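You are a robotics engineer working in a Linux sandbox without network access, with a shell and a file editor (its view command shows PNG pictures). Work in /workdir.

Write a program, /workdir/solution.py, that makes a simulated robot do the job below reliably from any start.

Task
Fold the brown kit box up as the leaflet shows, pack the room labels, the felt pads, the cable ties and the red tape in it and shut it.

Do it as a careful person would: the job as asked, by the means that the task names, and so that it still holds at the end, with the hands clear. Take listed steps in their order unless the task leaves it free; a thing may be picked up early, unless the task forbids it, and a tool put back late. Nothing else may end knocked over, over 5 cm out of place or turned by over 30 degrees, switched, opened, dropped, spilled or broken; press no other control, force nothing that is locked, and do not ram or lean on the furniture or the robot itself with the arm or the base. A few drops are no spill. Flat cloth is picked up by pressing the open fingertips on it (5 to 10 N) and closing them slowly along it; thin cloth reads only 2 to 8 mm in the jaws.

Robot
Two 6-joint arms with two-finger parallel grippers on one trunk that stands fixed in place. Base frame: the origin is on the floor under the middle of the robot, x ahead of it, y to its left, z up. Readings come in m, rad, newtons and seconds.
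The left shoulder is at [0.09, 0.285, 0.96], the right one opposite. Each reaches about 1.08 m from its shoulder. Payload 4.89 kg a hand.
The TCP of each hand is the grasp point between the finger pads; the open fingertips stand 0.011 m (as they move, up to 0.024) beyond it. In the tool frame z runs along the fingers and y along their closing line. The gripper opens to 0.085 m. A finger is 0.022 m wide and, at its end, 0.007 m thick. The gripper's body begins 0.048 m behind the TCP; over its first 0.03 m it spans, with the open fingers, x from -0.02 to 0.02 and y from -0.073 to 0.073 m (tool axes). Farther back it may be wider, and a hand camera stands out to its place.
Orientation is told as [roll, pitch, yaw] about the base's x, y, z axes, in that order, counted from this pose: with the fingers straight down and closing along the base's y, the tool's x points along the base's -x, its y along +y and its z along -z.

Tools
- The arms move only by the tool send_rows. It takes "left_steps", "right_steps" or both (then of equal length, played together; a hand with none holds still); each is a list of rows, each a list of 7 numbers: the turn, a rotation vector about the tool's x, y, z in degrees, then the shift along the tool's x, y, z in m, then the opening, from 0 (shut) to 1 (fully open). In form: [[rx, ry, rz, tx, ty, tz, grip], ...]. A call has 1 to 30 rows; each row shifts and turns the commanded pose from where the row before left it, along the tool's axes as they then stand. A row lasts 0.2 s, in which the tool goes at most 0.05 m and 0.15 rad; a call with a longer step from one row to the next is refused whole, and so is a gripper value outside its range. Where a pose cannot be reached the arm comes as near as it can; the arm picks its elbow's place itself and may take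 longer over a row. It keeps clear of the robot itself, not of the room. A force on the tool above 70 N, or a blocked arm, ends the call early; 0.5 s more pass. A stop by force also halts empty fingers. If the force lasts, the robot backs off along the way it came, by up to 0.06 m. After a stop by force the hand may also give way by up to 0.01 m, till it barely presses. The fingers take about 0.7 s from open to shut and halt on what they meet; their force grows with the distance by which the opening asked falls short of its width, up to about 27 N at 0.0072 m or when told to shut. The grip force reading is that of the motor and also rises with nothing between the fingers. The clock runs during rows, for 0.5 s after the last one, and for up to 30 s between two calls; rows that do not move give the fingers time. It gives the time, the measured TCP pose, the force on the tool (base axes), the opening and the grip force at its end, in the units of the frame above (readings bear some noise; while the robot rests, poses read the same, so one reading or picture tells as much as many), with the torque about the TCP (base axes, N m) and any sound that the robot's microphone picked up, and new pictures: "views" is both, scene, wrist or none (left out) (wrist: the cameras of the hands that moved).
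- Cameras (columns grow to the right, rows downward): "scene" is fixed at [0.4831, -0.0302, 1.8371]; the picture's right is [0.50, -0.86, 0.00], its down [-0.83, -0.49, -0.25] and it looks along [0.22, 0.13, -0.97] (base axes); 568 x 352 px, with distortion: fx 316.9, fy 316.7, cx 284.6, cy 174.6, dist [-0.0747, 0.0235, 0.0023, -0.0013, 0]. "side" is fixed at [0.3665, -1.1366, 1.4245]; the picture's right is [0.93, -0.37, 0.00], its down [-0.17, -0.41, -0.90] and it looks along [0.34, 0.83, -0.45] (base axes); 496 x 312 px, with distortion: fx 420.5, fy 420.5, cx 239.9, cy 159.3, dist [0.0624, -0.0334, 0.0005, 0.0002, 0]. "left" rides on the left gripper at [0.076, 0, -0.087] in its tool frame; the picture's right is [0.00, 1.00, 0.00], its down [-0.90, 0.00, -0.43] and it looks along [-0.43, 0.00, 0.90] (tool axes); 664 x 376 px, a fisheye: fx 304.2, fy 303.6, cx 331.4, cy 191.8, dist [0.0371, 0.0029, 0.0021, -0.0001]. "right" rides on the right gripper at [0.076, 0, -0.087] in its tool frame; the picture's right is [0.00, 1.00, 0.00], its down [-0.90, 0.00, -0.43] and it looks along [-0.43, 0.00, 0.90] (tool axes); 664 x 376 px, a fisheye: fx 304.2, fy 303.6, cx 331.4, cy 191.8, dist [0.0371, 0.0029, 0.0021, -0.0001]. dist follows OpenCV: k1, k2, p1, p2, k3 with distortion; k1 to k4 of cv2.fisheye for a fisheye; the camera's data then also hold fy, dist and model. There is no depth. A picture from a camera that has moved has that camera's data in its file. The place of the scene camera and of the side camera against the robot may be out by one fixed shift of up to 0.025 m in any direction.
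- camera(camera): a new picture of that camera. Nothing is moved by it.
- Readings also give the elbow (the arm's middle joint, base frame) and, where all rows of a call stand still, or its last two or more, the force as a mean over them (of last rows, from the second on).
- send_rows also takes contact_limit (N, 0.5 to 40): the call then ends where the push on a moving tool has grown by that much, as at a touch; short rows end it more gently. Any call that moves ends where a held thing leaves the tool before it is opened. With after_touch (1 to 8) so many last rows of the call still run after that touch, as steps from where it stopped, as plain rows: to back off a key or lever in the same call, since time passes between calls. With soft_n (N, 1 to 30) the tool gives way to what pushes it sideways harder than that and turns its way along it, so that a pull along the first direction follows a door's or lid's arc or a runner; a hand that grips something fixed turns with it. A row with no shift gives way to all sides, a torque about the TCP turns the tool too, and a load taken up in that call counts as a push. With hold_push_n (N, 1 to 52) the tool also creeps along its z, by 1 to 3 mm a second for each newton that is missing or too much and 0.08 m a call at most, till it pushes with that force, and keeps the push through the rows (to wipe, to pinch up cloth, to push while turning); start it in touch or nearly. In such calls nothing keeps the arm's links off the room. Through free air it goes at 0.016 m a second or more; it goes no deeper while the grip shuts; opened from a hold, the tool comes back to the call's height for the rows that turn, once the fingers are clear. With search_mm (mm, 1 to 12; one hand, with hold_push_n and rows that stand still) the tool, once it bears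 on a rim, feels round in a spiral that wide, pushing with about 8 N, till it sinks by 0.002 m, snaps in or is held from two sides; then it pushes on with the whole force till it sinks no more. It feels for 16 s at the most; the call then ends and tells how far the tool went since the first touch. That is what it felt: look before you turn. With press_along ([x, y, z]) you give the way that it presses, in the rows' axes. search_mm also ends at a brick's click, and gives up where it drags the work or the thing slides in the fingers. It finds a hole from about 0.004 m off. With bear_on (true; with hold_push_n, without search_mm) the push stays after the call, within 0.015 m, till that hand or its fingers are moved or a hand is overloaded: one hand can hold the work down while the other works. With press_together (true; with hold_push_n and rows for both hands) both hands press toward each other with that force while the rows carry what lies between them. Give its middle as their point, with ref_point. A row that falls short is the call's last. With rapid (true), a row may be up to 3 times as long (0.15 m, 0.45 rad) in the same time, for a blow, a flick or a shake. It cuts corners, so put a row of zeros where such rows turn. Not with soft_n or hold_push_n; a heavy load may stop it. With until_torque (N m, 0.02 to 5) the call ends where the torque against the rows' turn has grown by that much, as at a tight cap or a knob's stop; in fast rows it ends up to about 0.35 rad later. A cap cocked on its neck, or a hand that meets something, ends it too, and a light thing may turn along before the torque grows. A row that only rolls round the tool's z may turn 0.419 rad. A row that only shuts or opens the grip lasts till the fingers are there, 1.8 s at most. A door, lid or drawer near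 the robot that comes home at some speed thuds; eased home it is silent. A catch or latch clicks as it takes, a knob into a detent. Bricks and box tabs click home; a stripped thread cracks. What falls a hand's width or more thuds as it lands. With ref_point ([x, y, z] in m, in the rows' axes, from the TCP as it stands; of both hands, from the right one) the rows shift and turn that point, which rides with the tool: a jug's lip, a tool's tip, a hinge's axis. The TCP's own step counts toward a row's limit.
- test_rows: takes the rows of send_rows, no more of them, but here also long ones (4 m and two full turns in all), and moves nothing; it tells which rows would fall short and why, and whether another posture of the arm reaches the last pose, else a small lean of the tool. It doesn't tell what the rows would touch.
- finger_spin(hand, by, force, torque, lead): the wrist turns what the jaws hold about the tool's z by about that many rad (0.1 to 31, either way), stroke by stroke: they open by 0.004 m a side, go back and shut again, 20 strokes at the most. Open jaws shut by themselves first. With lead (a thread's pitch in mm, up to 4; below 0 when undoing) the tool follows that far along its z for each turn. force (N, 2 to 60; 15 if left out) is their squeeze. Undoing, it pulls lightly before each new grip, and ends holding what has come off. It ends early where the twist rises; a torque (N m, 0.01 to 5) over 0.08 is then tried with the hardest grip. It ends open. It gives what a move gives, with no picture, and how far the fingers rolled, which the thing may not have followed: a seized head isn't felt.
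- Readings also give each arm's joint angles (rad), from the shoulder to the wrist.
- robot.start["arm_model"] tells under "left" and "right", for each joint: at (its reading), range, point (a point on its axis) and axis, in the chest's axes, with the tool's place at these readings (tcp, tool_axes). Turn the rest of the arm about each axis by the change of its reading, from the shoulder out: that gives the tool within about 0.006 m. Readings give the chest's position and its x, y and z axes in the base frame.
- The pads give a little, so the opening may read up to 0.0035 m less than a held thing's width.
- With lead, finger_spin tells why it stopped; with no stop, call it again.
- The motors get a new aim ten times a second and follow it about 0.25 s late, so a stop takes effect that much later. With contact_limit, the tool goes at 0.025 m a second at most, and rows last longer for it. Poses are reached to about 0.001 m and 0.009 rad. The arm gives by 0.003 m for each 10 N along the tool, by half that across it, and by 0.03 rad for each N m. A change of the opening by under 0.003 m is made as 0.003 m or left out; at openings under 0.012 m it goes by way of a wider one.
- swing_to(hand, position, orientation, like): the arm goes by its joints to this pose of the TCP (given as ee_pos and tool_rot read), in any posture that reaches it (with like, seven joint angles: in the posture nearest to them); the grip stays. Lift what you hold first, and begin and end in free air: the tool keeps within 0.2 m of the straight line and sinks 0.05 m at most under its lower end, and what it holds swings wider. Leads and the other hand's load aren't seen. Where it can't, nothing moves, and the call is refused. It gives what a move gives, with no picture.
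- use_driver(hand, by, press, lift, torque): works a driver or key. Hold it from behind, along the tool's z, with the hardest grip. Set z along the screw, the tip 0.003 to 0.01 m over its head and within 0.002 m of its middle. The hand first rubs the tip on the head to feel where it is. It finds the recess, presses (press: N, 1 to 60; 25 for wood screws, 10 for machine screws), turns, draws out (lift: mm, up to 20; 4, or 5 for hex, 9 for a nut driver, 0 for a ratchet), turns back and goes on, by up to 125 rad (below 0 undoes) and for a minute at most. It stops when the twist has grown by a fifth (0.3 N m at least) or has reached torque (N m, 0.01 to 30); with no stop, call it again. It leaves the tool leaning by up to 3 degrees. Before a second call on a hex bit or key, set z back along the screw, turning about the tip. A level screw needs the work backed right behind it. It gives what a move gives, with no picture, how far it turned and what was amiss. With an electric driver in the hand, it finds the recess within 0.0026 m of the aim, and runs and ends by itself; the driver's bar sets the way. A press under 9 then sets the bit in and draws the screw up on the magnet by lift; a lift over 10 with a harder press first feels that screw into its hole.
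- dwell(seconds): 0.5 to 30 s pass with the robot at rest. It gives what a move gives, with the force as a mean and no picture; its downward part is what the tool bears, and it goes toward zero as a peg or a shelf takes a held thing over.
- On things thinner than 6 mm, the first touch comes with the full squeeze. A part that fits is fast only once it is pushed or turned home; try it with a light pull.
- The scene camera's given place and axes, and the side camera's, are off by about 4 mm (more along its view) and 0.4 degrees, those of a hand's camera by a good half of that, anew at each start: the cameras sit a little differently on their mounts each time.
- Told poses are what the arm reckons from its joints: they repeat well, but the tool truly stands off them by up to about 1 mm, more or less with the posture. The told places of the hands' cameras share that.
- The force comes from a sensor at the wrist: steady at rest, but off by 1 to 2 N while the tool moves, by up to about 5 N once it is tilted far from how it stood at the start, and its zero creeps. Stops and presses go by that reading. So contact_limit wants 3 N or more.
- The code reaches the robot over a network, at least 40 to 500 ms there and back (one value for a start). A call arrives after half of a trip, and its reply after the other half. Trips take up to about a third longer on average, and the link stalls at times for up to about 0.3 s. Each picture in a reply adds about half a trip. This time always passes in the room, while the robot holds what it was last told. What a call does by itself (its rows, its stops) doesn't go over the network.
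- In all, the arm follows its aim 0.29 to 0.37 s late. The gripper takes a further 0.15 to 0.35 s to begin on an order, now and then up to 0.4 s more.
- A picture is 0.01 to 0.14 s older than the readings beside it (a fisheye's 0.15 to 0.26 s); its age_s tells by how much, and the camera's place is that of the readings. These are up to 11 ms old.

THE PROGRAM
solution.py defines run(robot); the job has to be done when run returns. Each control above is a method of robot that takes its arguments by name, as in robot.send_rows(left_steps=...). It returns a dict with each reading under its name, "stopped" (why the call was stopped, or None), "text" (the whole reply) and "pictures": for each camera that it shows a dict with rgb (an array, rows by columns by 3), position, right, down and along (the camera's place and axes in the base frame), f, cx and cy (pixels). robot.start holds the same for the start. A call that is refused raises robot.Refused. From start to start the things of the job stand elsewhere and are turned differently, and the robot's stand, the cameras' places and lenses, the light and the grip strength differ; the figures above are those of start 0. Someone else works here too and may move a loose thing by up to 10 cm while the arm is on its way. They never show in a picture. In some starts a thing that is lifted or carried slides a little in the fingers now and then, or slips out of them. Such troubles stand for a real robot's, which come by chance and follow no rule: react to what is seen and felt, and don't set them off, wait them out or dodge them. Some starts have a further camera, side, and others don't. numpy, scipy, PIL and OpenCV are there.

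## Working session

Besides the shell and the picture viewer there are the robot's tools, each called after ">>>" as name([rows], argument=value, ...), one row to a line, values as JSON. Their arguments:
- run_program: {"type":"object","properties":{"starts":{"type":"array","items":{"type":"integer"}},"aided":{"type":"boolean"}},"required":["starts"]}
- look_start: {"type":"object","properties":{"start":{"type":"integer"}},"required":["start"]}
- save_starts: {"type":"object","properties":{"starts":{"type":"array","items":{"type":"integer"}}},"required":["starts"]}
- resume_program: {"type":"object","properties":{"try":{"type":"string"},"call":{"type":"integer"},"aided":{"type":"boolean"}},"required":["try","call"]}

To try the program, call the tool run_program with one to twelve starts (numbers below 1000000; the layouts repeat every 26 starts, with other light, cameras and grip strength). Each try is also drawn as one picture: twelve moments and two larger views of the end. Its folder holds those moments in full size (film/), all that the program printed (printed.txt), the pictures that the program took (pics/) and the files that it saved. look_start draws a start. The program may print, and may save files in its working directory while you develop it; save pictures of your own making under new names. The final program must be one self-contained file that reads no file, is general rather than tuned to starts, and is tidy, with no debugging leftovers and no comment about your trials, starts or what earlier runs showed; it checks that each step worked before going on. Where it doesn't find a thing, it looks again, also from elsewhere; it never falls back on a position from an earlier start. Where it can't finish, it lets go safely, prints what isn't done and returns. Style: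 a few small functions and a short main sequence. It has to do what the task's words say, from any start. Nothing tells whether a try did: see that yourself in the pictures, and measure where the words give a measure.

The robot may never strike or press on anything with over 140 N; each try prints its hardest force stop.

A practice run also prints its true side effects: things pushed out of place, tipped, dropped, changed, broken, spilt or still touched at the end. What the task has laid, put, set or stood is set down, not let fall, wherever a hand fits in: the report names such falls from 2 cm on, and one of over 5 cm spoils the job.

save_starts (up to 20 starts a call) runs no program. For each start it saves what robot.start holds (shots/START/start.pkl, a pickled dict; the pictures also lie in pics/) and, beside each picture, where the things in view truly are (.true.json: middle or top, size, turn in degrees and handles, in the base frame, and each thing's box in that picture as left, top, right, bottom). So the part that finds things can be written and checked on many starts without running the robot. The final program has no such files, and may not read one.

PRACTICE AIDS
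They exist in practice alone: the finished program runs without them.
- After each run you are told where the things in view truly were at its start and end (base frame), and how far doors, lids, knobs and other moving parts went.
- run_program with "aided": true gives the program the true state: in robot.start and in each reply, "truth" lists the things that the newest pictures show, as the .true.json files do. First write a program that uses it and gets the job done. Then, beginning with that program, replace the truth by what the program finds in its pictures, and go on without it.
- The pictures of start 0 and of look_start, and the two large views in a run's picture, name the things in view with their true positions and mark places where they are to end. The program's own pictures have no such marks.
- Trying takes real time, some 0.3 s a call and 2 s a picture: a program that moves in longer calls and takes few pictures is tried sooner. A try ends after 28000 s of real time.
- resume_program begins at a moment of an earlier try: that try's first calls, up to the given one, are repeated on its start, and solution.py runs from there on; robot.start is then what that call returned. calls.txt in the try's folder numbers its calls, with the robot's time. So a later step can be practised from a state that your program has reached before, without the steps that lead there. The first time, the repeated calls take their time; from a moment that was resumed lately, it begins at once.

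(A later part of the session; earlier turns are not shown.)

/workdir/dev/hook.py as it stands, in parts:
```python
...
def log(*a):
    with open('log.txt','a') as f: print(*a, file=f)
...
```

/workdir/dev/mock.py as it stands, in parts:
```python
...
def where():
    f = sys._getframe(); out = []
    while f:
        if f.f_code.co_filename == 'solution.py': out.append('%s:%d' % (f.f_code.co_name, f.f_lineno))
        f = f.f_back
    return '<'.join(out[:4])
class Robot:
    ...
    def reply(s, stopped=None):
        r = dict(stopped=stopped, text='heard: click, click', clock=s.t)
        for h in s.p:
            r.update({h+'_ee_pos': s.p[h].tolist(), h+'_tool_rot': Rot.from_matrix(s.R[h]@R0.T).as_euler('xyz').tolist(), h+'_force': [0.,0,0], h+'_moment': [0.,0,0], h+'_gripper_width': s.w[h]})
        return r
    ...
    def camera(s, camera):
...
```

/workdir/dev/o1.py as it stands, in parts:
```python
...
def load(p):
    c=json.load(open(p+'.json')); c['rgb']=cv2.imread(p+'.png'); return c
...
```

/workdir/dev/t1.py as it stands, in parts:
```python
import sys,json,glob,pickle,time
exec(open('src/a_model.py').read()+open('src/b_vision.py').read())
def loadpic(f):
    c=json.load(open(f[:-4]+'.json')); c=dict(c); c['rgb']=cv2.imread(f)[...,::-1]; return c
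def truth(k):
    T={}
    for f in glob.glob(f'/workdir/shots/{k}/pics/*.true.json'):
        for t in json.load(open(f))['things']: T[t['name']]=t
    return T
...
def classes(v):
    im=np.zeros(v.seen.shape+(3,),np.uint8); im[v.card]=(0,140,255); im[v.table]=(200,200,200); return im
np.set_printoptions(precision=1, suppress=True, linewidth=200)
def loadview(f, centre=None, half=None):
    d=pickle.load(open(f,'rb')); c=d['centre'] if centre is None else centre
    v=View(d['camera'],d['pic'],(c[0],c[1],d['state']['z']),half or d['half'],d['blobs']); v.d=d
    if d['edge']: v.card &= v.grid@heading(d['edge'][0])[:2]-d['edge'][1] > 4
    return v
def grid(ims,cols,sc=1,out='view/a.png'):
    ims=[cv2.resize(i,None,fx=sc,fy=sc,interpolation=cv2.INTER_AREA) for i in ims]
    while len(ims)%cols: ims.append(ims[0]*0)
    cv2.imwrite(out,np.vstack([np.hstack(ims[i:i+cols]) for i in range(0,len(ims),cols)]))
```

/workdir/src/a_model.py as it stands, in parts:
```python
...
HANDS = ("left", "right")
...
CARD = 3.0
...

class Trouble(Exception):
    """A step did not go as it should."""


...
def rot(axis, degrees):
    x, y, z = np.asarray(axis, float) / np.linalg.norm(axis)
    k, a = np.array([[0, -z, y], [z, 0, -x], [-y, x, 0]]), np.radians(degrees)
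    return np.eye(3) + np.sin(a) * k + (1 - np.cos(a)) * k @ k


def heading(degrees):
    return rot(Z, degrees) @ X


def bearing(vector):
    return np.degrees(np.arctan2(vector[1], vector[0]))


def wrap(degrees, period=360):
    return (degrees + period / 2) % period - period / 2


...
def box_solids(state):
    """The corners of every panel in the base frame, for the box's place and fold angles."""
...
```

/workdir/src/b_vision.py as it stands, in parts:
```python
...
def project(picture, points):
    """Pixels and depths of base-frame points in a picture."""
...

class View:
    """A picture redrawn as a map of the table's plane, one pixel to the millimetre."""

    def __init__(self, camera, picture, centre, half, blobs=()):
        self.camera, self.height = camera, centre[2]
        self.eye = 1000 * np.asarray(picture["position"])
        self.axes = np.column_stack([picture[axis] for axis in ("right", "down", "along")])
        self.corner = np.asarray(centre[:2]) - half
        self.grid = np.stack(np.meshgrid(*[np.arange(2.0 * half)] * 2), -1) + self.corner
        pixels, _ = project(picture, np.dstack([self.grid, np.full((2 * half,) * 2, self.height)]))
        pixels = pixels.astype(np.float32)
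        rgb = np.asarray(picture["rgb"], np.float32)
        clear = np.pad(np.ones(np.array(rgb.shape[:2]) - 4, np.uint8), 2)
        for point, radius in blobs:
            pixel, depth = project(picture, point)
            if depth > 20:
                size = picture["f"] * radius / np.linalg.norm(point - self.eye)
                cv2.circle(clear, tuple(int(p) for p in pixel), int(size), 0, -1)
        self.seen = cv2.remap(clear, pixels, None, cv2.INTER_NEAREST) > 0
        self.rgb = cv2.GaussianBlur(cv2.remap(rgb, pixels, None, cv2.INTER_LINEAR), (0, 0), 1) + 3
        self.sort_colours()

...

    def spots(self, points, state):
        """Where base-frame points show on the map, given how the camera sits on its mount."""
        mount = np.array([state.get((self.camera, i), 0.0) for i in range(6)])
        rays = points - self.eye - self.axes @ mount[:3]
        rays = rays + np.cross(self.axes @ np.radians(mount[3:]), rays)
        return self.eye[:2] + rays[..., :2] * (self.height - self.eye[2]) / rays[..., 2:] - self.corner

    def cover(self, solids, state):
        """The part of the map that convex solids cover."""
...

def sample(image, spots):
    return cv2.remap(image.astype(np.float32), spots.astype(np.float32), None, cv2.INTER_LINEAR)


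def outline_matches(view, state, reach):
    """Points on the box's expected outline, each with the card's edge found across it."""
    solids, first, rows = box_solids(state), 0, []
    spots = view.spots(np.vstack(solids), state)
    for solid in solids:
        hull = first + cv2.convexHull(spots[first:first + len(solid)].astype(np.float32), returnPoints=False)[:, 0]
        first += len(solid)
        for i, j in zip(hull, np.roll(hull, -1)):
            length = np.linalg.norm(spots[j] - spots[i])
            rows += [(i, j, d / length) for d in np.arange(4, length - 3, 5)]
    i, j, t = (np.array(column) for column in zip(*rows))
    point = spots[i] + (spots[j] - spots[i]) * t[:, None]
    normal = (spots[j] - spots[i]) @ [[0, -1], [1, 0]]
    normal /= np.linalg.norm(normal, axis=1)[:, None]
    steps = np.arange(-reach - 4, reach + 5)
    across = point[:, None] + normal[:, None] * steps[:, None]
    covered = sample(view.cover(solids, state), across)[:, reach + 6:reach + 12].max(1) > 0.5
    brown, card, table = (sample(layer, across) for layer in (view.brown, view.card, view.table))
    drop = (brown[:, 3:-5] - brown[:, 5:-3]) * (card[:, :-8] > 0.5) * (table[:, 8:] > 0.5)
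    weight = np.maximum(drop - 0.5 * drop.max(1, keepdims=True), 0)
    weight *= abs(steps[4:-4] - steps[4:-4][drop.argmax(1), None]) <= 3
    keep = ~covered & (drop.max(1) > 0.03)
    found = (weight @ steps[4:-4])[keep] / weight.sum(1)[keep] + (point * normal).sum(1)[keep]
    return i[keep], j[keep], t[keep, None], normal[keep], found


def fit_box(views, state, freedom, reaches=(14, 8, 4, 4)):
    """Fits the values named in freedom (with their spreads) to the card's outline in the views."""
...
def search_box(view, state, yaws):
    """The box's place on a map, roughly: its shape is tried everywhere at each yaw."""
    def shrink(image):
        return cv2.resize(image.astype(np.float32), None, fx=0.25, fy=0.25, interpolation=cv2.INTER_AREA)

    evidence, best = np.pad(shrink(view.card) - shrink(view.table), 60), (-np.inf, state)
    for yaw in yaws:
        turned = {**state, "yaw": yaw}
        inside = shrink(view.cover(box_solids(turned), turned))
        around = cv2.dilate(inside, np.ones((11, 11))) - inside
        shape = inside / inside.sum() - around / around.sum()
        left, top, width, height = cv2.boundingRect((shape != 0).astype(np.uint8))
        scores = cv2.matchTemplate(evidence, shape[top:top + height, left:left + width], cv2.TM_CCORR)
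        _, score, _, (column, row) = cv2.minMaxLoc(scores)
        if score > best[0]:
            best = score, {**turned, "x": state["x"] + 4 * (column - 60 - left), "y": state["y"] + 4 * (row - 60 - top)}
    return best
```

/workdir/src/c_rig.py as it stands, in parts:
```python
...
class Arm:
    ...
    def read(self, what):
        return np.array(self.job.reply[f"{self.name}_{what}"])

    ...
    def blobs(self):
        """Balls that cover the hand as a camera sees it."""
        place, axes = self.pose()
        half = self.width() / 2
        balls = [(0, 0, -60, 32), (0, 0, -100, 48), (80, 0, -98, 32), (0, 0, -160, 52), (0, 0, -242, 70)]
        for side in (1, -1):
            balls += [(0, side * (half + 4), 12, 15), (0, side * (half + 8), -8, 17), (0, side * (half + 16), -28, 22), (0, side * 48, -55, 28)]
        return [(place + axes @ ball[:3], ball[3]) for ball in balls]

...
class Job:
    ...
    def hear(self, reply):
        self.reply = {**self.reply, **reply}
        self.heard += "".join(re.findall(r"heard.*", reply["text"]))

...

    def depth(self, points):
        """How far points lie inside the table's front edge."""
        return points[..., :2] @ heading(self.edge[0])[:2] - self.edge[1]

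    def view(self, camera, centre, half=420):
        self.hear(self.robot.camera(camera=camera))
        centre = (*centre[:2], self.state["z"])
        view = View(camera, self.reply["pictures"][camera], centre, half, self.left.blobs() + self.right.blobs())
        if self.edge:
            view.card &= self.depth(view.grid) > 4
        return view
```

View /workdir/view/a.png

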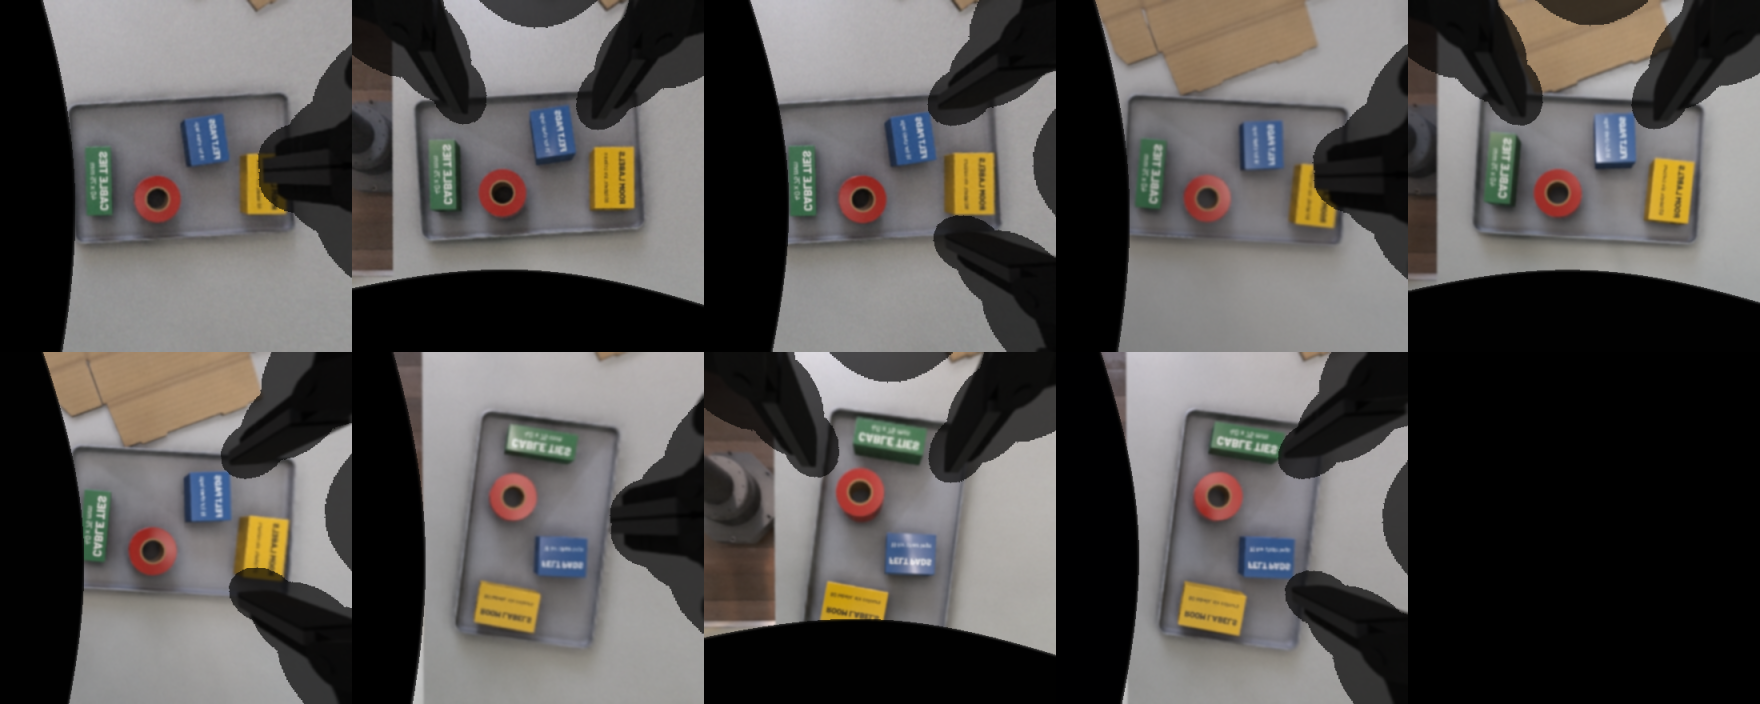

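```bash
cd /workdir; sed -i 's/ear = \[.*/ear = [(99, 83.2), (149.3, 83.2), (149.3, 124), (139, 142.5), (99, 142.5)]/; s/wing = \[(92.*/wing = [(92, 145.5), (104, 151), (119.5, 165), (130, 181), (138.5, 203), (138.5, 278.5), (92, 297)]/' src/a_model.py
python3 - <<'E'
exec(open('dev/t1.py').read())
vs=[loadview(f'runs/041_start{k}/v00{i}.pkl') for k in (35,39,32) for i in (2,5)]
vs+=[View('x',loadpic(f'runs/038_start14/pics/{n}.png'),(735,-100,740),420) for n in ('152_left','198_right','230_left','256_left')]
ims=[]
for v in vs:
    rgb=cv2.GaussianBlur(v.rgb,(0,0),1.5); hsv=cv2.cvtColor(rgb,cv2.COLOR_RGB2HSV)
    h=cv2.applyColorMap(np.clip(hsv[...,0]*255/50,0,255).astype(np.uint8),cv2.COLORMAP_JET); h[(hsv[...,1]<0.2)|~v.seen]=0
    ims.append(h)
    fl=v.card&(v.grid[...,0]<560); cd=v.card&(abs(v.grid[...,0]-760)<90)&(abs(v.grid[...,1]+100)<200)
    print([np.percentile(hsv[m],[5,50,95],axis=0).T.ravel()*np.repeat([1,100,100],3) for m in (fl,cd) if m.sum()>100])
grid(ims,5,.42)
E
```

```text
[array([20. , 22.5, 28.2, 29. , 37.2, 50.8, 22.5, 48.7, 57.5]), array([32. , 33.3, 33.9, 31.7, 33.4, 34.8, 87.6, 94.2, 98.3])]
[array([19.9, 23.2, 26.4, 28.2, 30.5, 35.2, 47. , 53.1, 67.8]), array([31. , 32.7, 33.6, 32.2, 34.5, 36.1, 84.6, 94.6, 99.6])]
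[array([18.4, 22. , 24.6, 30.2, 39.3, 50.9, 30.1, 43.2, 50.6]), array([31.4, 32.8, 33.5, 32.3, 34.2, 35.7, 80.8, 89.2, 94.6])]
[array([20.4, 23. , 25.1, 30.5, 35.1, 39.7, 36.9, 43. , 51.4]), array([31.9, 33.1, 33.6, 32.7, 34.8, 36.1, 83.4, 90.5, 94.6])]
[array([20.8, 23.7, 26.3, 28.8, 34.7, 45.2, 23.8, 34.4, 38.6]), array([ 33.3,  33.9,  34.7,  32.8,  34.2,  35.1,  86.9,  94.3, 100.2])]
[array([22.1, 24.9, 27.9, 27.9, 28.8, 31.4, 32.7, 34.4, 39.3]), array([32.5, 33.4, 34.2, 33.2, 34.8, 36. , 80.4, 90.3, 96.2])]
[array([20.3, 22.6, 24. , 39. , 43.9, 48.6, 24.2, 40. , 46.1]), array([28.5, 29.8, 32.2, 31.1, 41.1, 50.6, 28.8, 62.7, 91.6])]
[array([28.5, 30.4, 31.8, 31.5, 36.5, 41.7, 47.9, 78.8, 92.5])]
[array([21.2, 23.5, 25.9, 38.4, 45.3, 53.5, 31.7, 44.7, 57. ]), array([ 28.3,  32.1,  39.1,  39.2,  45.1,  63.7,  31.2,  62.2, 102.6])]
[array([20. , 22.8, 31.7, 29. , 36.5, 53.9, 24.2, 44.8, 55.3]), array([29.5, 30.6, 35. , 34.7, 41.9, 45. , 39.2, 71.8, 82.3])]
```

View /workdir/view/a.png

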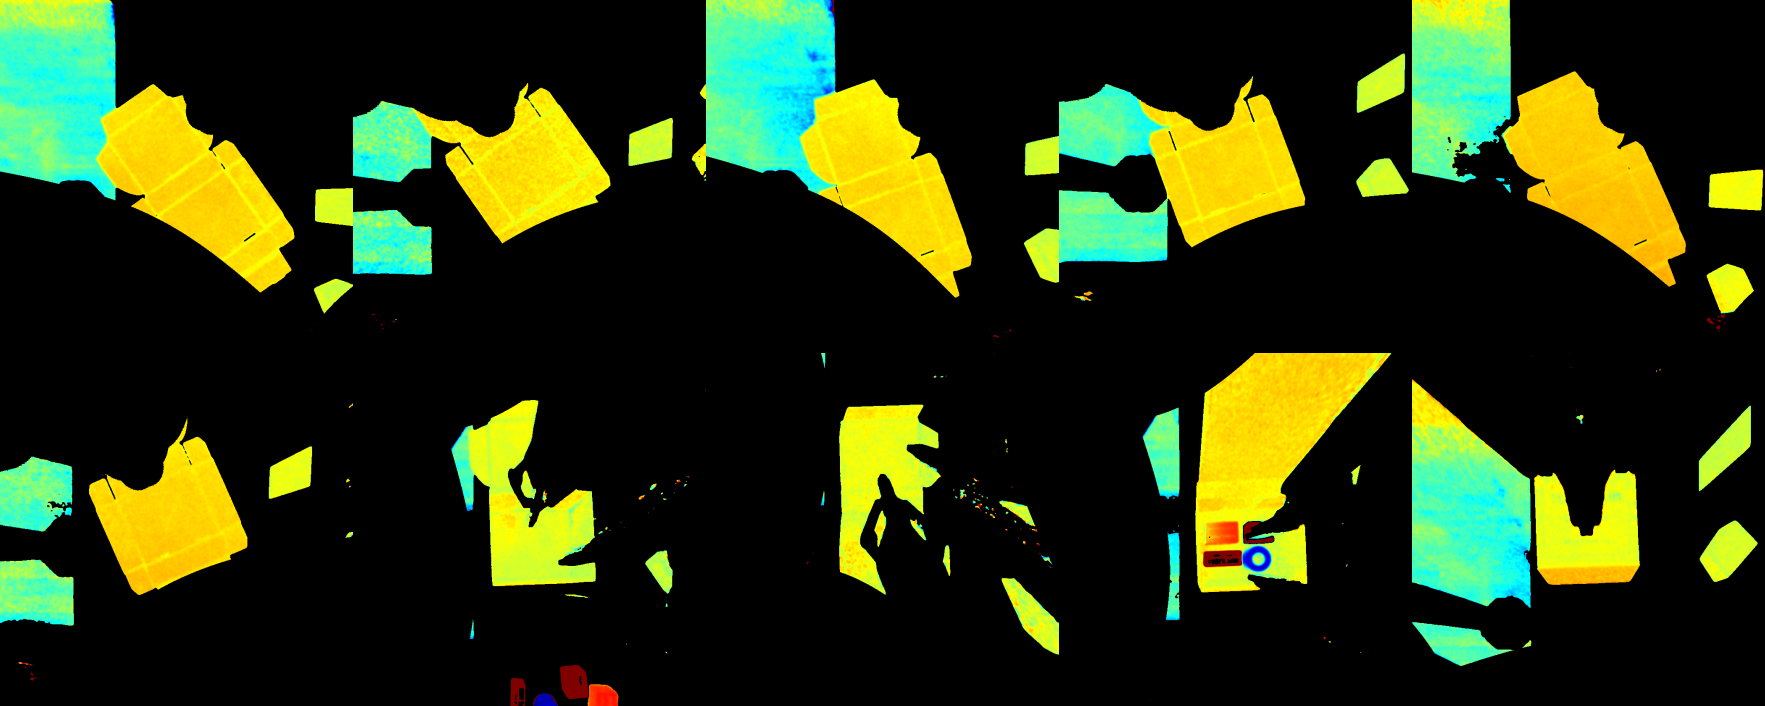

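```bash
cd /workdir; python3 - <<'E'
s=open('src/b_vision.py').read()
old=s[s.index("    def __init__(self, camera, picture, centre, half, blobs=()):"):s.index("    def spots(self")]
new='''    def __init__(self, camera, picture, centre, half, blobs=(), edge=None):
        self.camera, self.height = camera, centre[2]
        self.eye = 1000 * np.asarray(picture["position"])
        self.axes = np.column_stack([picture[axis] for axis in ("right", "down", "along")])
        self.corner = np.asarray(centre[:2]) - half
        grid = np.stack(np.meshgrid(*[np.arange(2.0 * half)] * 2), -1) + self.corner
        pixels, _ = project(picture, np.dstack([grid, np.full(grid.shape[:2], self.height)]))
        rgb = np.asarray(picture["rgb"], np.float32)
        clear = np.pad(np.ones(np.array(rgb.shape[:2]) - 4, np.uint8), 2)
        for point, radius in blobs:
            pixel, distance = project(picture, point)
            if distance > 20:
                size = picture["f"] * radius / np.linalg.norm(point - self.eye)
                cv2.circle(clear, tuple(int(p) for p in pixel), int(size), 0, -1)
        self.seen = sample(clear, pixels) > 0.5
        self.rgb = cv2.GaussianBlur(sample(rgb, pixels), (0, 0), 1) + 3
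        self.balance()
        self.sort_colours(depth(edge, grid) > 8 if edge else False)

    def balance(self):
        """Takes the light's colour out, so that the grey table reads 1 in every channel."""
        colours = self.rgb[self.seen]
        if len(colours):
            colours = colours[colours[:, 1] >= 0.45 * np.percentile(colours[:, 1], 90)]
            warmth = colours[:, 0] / colours[:, 2]
            low, high = np.percentile(warmth, [10, 45])
            self.rgb /= np.median(colours[(warmth >= low) & (warmth <= high)], axis=0)

    def sort_colours(self, on_table):
        """Tells the card from the grey table and from the redder floor."""
        red, green, blue = self.rgb.transpose(2, 0, 1)
        self.hue = cv2.cvtColor(cv2.GaussianBlur(self.rgb, (0, 0), 1), cv2.COLOR_RGB2HSV)[..., 0]
        self.brown, warmth = red - blue, np.log(red / blue)
        brownish = self.seen & (warmth > 0.3) & (red > 0.2)
        self.card = brownish & (self.hue > np.where(on_table, 20, 27)) & (self.hue < 41)
        self.table = self.seen & (abs(warmth) < 0.25) & (green > 0.4)
        self.ground = self.table | brownish & ~self.card & (self.hue < 26)
        self.evidence = self.card.astype(np.float32) - self.ground

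'''
s=s.replace(old,new)
samp=s[s.index("def sample(image"):s.index("def outline_matches")]
s=s.replace(samp,'')
s=s.replace("class View:",samp+'''def depth(edge, points):
    """How far points lie inside the table's front edge (its inward bearing and its distance)."""
    return points[..., :2] @ heading(edge[0])[:2] - edge[1]


class View:''')
s=s.replace("brown, card, table = (sample(layer, across) for layer in (view.brown, view.card, view.table))","brown, card, ground = (sample(layer, across) for layer in (view.brown, view.card, view.ground))").replace("(table[:, 8:] > 0.5)","(ground[:, 8:] > 0.5)")
s=s.replace("np.pad(shrink(view.card) - shrink(view.table), 60)","np.pad(shrink(view.evidence), 60)")
s+='''
def scan_fold(view, state, name):
    """The fold angle of one panel that explains the map best, to about ten degrees."""
    def score(angle):
        trial = {**state, name: angle}
        return (view.evidence * view.cover(box_solids(trial), trial)).sum() - 2 * abs(angle - state.get(name, 0))

    return max([state.get(name, 0), *range(0, 101, 10)], key=score)


def find_edge(views, state):
    """The table's front edge: the line before the box where the grey top begins."""
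    centre, layers = np.array([state["x"], state["y"]]), []
    for view in views:
        clear = cv2.dilate(view.cover(box_solids(state), state), np.ones((15, 15))) == 0
        layers.append((view, view.table & clear, view.seen & ~view.table & clear))
    inward, sideways = np.meshgrid(np.arange(-320, 0, 2.0), np.arange(-420, 421, 10.0))

    def contrast(angle):
        points = centre + np.dstack([inward, sideways, 0 * inward]) @ rot(Z, angle).T[:, :2]
        points, total = np.dstack([points, np.full(inward.shape, state["z"])]), 0
        for view, table, beyond in layers:
            spots = view.spots(points, state)
            total = total + (sample(table, spots)[:, 4:] * sample(beyond, spots)[:, :-4]).sum(0)
        total = np.convolve(total, np.ones(4), "same")
        return total.max(), angle, centre @ heading(angle)[:2] + inward[0, total.argmax()] + 3

    rough = max(contrast(bearing(centre) + turn) for turn in range(-50, 51, 2))
    return max(contrast(rough[1] + turn) for turn in np.arange(-2, 2.1, 0.5))[1:]


def good_solid(name, size, x, y, yaw, floor):
    """The corners of a good that lies on a floor; the tape is a ring."""
    if name == "red tape" and size[0] == size[1]:
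        corners = [(*heading(a)[:2], z) for a in range(0, 360, 20) for z in (0, 2)]
    else:
        corners = [(a, b, z) for a in (-1, 1) for b in (-1, 1) for z in (0, 2)]
    return np.array(corners) * size / 2 @ rot(Z, yaw).T + (x, y, floor)


def fit_good(view, state, name, size, hull):
    """How well a good of this size explains a coloured patch, and where it then lies."""
    def overlap(pose):
        solid = good_solid(name, size, *pose, state["z"] + CARD)
        shape = cv2.convexHull(view.spots(solid, state).astype(np.float32))
        shared = cv2.intersectConvexConvex(shape, hull)[0]
        return shared / (cv2.contourArea(shape) + cv2.contourArea(hull) - shared)

    middle, sides, angle = cv2.minAreaRect(hull)
    lift = (CARD + size[2] / 2) / (view.eye[2] - view.height)
    middle = (1 - lift) * (middle + view.corner) + lift * view.eye[:2]
    guess = np.array([*middle, angle + 90 * (sides[0] < sides[1])])
    simplex = np.vstack([guess, guess + np.diag([3, 3, 6])])
    best = minimize(lambda pose: -overlap(pose), guess, method="Nelder-Mead", options={"initial_simplex": simplex, "xatol": 0.1})
    return {"fit": -best.fun, "place": np.array([*best.x[:2], 0]), "yaw": best.x[2], "size": size}


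def find_good(view, state, name):
    """The patch of the good's colour that is most like the good, lying on any of its faces."""
    (length, width, height), hue, hue_range, chroma = GOODS[name]
    mask = view.seen & (abs(wrap(view.hue - hue)) < hue_range) & (np.ptp(view.rgb, axis=2) > chroma)
    mask = cv2.morphologyEx(mask.astype(np.uint8), cv2.MORPH_OPEN, np.ones((3, 3)))
    mask = cv2.morphologyEx(mask, cv2.MORPH_CLOSE, np.ones((9, 9)))
    found = []
    for contour in cv2.findContours(mask, cv2.RETR_EXTERNAL, cv2.CHAIN_APPROX_SIMPLE)[0]:
        hull = cv2.convexHull(contour.astype(np.float32))
        if 500 < cv2.contourArea(hull) < 9000:
            for size, doubt in (((length, width, height), 0), ((length, height, width), 0.1), ((width, height, length), 0.1)):
                good = fit_good(view, state, name, size, hull)
                found.append({**good, "fit": good["fit"] - doubt})
    return max((good for good in found if good["fit"] > 0.5), key=lambda good: good["fit"], default=None)

'''
open('src/b_vision.py','w').write(s)
s=open('src/a_model.py').read()
s=s.replace('''

class Trouble''','''GOODS = {  # size, hue, range of hue, least chroma
    "felt pads": ((55, 45, 20), 217, 11, 0.2),
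    "red tape": ((54, 54, 19), 2, 10, 0.25),
    "room labels": ((70, 45, 18), 46, 8, 0.4),
    "cable ties": ((80, 30, 18), 135, 30, 0.1),
}


class Trouble''')
open('src/a_model.py','w').write(s)
s=open('src/c_rig.py').read()
a=s.index("    def depth(self, points):")
s=s[:a]+'''    def view(self, camera, centre, half=420):
        self.hear(self.robot.camera(camera=camera))
        blobs = self.left.blobs() + self.right.blobs()
        return View(camera, self.reply["pictures"][camera], (*centre[:2], self.state["z"]), half, blobs, self.edge)

'''
s=s.replace("balls = [(0, 0, -60, 32), (0, 0, -100, 48), (80, 0, -98, 32), (0, 0, -160, 52), (0, 0, -242, 70)]","balls = [(0, 0, -60, 30), (0, 0, -100, 48), (80, 0, -98, 32), (0, 0, -160, 52), (0, 0, -242, 70)]")
s=s.replace("balls += [(0, side * (half + 4), 12, 15), (0, side * (half + 8), -8, 17), (0, side * (half + 16), -28, 22), (0, side * 48, -55, 28)]","balls += [(0, side * y, z, r) for y, z, r in ((half + 4, 12, 13), (half + 6, -8, 14), (half + 12, -28, 19), (45, -58, 24))]")
open('src/c_rig.py','w').write(s)
s=open('dev/t1.py').read()
s=s.replace("d['blobs']); v.d=d","d['blobs'],d['edge']); v.d=d").replace("    if d['edge']: v.card &= v.grid@heading(d['edge'][0])[:2]-d['edge'][1] > 4\n","").replace("im[v.table]=(200,200,200)","im[v.ground]=(90,90,90); im[v.table]=(200,200,200)")
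open('dev/t1.py','w').write(s)
E
python3 - <<'E'
exec(open('dev/t1.py').read())
for k in range(26):
    st=pickle.load(open(f'shots/{k}/start.pkl','rb')); TT=truth(k); T=TT['brown kit box']
    t0=time.time()
    v=View('scene',st['pictures']['scene'],(650,-100,740),750)
    sc,s=search_box(v,dict(x=650,y=-100,z=740,yaw=0),range(0,360,5))
    s,n=fit_box([v],s,dict(x=20,y=20,yaw=5)); off=np.array([s['x']-T['centre'][0]*1000,s['y']-T['centre'][1]*1000])
    e=find_edge([v],s)
    m=cv2.erode(v.cover(box_solids(s),s),np.ones((15,15)))>0; m&=v.brown>0.15
    out=''
    for g in GOODS:
        f=find_good(v,s,g)
        out+=' none' if f is None else ' %.2f/%d%s'%(f['fit'],np.linalg.norm(f['place'][:2]-off-np.array(TT[g]['centre'][:2])*1000),'' if f['size']==GOODS[g][0] else '!')
    print(k,'%.2f'%sc,n,'hue',np.percentile(v.hue[m],[2,98]),'edge %.1f %.0f'%(e[0],e[1]-off@heading(e[0])[:2]),out,'%.1fs'%(time.time()-t0))
for k in (35,39,32):
    vs=[loadview(f'runs/041_start{k}/v00{i}.pkl') for i in range(2,8)]
    T=vs[-1].d['truth']['brown kit box']; s0=vs[0].d['state']
    err=lambda s: np.array([s['x']-T['centre'][0]*1000,s['y']-T['centre'][1]*1000,s['z']-740,wrap(s['yaw']-T['yaw'])])
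    sc,s=search_box(vs[1],s0,[s0['yaw']])
    fr=dict(x=10,y=10,yaw=3,z=10); fr.update({(h,i):(2.5 if i<3 else .25) for i in range(6) for h in HANDS})
    s,n=fit_box(vs,s,fr); print(k,n,err(s),np.array(find_edge(vs,s)),np.array(find_edge(vs[:3],s)))
    for i in (8,9,10):
        v=loadview(f'runs/041_start{k}/v{i:03d}.pkl',half=220); out=''
        for g in GOODS:
            f=find_good(v,s,g); t=v.d['truth'][g]
            out+=' none' if f is None else ' | %.2f %s %.0f%s'%(f['fit'],f['place'][:2]-np.array(t['centre'][:2])*1000,wrap(f['yaw']-t['yaw'],180),'' if f['size']==GOODS[g][0] else '!')
        print(out)
E
```

```text
0 1.81 170 hue [29.5 31.9] edge 0.3 602  0.93/4 0.96/3 0.92/3 0.93/3 4.9s
1 1.89 152 hue [31.8 33.9] edge 0.2 598  0.92/3 0.96/2 0.92/3 0.90/3 5.1s
2 1.74 161 hue [31.4 33.7] edge 0.0 600  0.90/3 0.96/1 0.93/2 0.92/4 4.7s
3 1.16 112 hue [28.7 32.1] edge -45.2 598  0.74/649 0.96/1 0.95/0 0.93/1 3.9s
4 1.84 160 hue [30.3 33.1] edge -0.5 600  0.93/5 0.96/5 0.96/5 0.69/2 3.6s
5 1.88 291 hue [29.6 32.5] edge -0.2 599  0.93/3 0.97/2 0.95/2 0.83/1 4.0s
6 1.71 139 hue [27.6 30.9] edge -0.3 600  0.95/7 0.97/5 0.94/6 0.96/5 3.9s
7 1.90 148 hue [31.5 33.7] edge 0.2 597  0.93/2 0.97/2 0.92/2 0.91/4 4.0s
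8 1.56 164 hue [29.4 34.3] edge 0.3 600  0.94/2 0.97/1 0.95/1 0.92/2 5.5s
9 1.78 138 hue [29.4 33. ] edge -0.5 602  0.89/6 0.96/5 0.90/5 0.86/7 4.4s
10 1.85 146 hue [31.9 33.8] edge 0.1 599  0.93/3 0.96/3 0.93/4 0.90/3 3.9s
11 1.91 302 hue [30.4 33.2] edge 0.4 598  0.95/1 0.96/0 0.96/0 0.94/0 3.8s
12 1.70 141 hue [31.5 33.6] edge -0.3 652  0.86/6 0.95/4 0.88/5 0.89/3 5.2s
13 1.61 144 hue [28.8 32.6] edge 0.2 652  0.94/3 0.98/3 0.96/2 0.96/4 5.3s
14 1.83 142 hue [27.8 30.8] edge -0.4 602  0.94/8 0.97/8 0.95/8 0.91/8 4.1s
15 1.78 156 hue [31.7 33.8] edge -0.3 602  0.91/5 0.96/6 0.93/7 0.87/4 4.2s
16 1.69 126 hue [30.9 34.3] edge 0.4 653  0.96/5 0.97/5 0.94/5 0.67/22! 5.1s
17 1.70 221 hue [30.1 32.2] edge -0.2 599  0.91/2 0.96/2 0.87/1 0.93/3 4.7s
18 1.89 134 hue [29.9 33. ] edge 0.5 599  0.93/3 0.96/3 0.95/2 0.94/3 4.5s
19 1.73 133 hue [30.  33.5] edge -0.3 601  0.96/9 0.96/8 0.97/8 0.97/8 4.2s
20 1.50 137 hue [30.8 33.1] edge -0.7 602  0.95/10 0.90/9 0.97/11 0.97/10 4.0s
21 1.60 139 hue [30.9 33.4] edge -0.1 652  0.93/5 0.96/6 0.93/6 0.92/6 4.5s
22 1.79 123 hue [30.3 33.7] edge 0.0 601  0.93/10 0.95/10 0.95/10 0.92/10 3.8s
23 1.82 205 hue [30.7 33.2] edge 0.3 598  0.96/2 0.96/2 0.96/1 0.97/2 3.7s
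24 1.44 202 hue [30.5 35. ] edge -45.1 599  0.89/1 0.98/0 0.77/0 0.97/1 4.7s
25 1.80 160 hue [28.  32.2] edge 0.2 599  0.88/3 0.97/3 0.71/18! 0.80/3 4.4s
35 1022 [-0.1  1.2 -0.1 -0.1] [  0.1 599.8] [  0.1 599.8]
 | 0.94 [1.1 0.7] 0 | 0.97 [0.4 1.3] 6 | 0.65 [-0.6  1. ] 0 | 0.98 [-0.4  1.1] -0
 | 0.91 [ 1.  -0.1] -0 | 0.97 [0.  0.6] -2 | 0.94 [0.6 0.6] 0 | 0.84 [-1.2  0.5] -2
 | 0.94 [1.1 0.2] 1 | 0.98 [0.4 1. ] -87 | 0.96 [1.3 0.9] 0 | 0.99 [-0.6  0.6] -0
39 954 [-0.5  0.4  1.1  0.2] [ -0.1 649.4] [  2.4 635.1]
 | 0.93 [-0.1  0.1] 1 | 0.98 [-0.1  1.1] 3 | 0.74 [0.5 1.4] 2 | 0.98 [-0.5 -0.3] 0
 | 0.88 [0.2 0. ] 2 | 0.97 [-0.   1.1] -1 | 0.96 [0. 1.] 0 | 0.83 [-1.  1.] -1
 | 0.96 [0.4 0.3] 1 | 0.97 [-0.2  1.3] 2 | 0.90 [ 0.7 -1.4] 0 | 0.92 [-0.7  0.2] 0
32 970 [-0.5 -1.2  2.4  0.5] [  0.4 597.2] [ -0.1 599.6]
 | 0.96 [ 0.5 -0.6] -1 | 0.97 [ 0.5 -1.5] -10 | 0.99 [-0.6 -0.1] 0 | 0.88 [ 0.6 -1.8] -3
 | 0.96 [-0.3 -0.4] -1 | 0.96 [-0.6 -2.3] 34 | 0.83 [-0.8 -3. ] -1 | 0.87 [-0.  -2.5] -0
 | 0.95 [ 0.8 -0.5] -1 | 0.97 [ 0.3 -1.2] -11 | 0.99 [-0.9  0. ] 0 | 0.85 [-0.2 -1.5] -2
```

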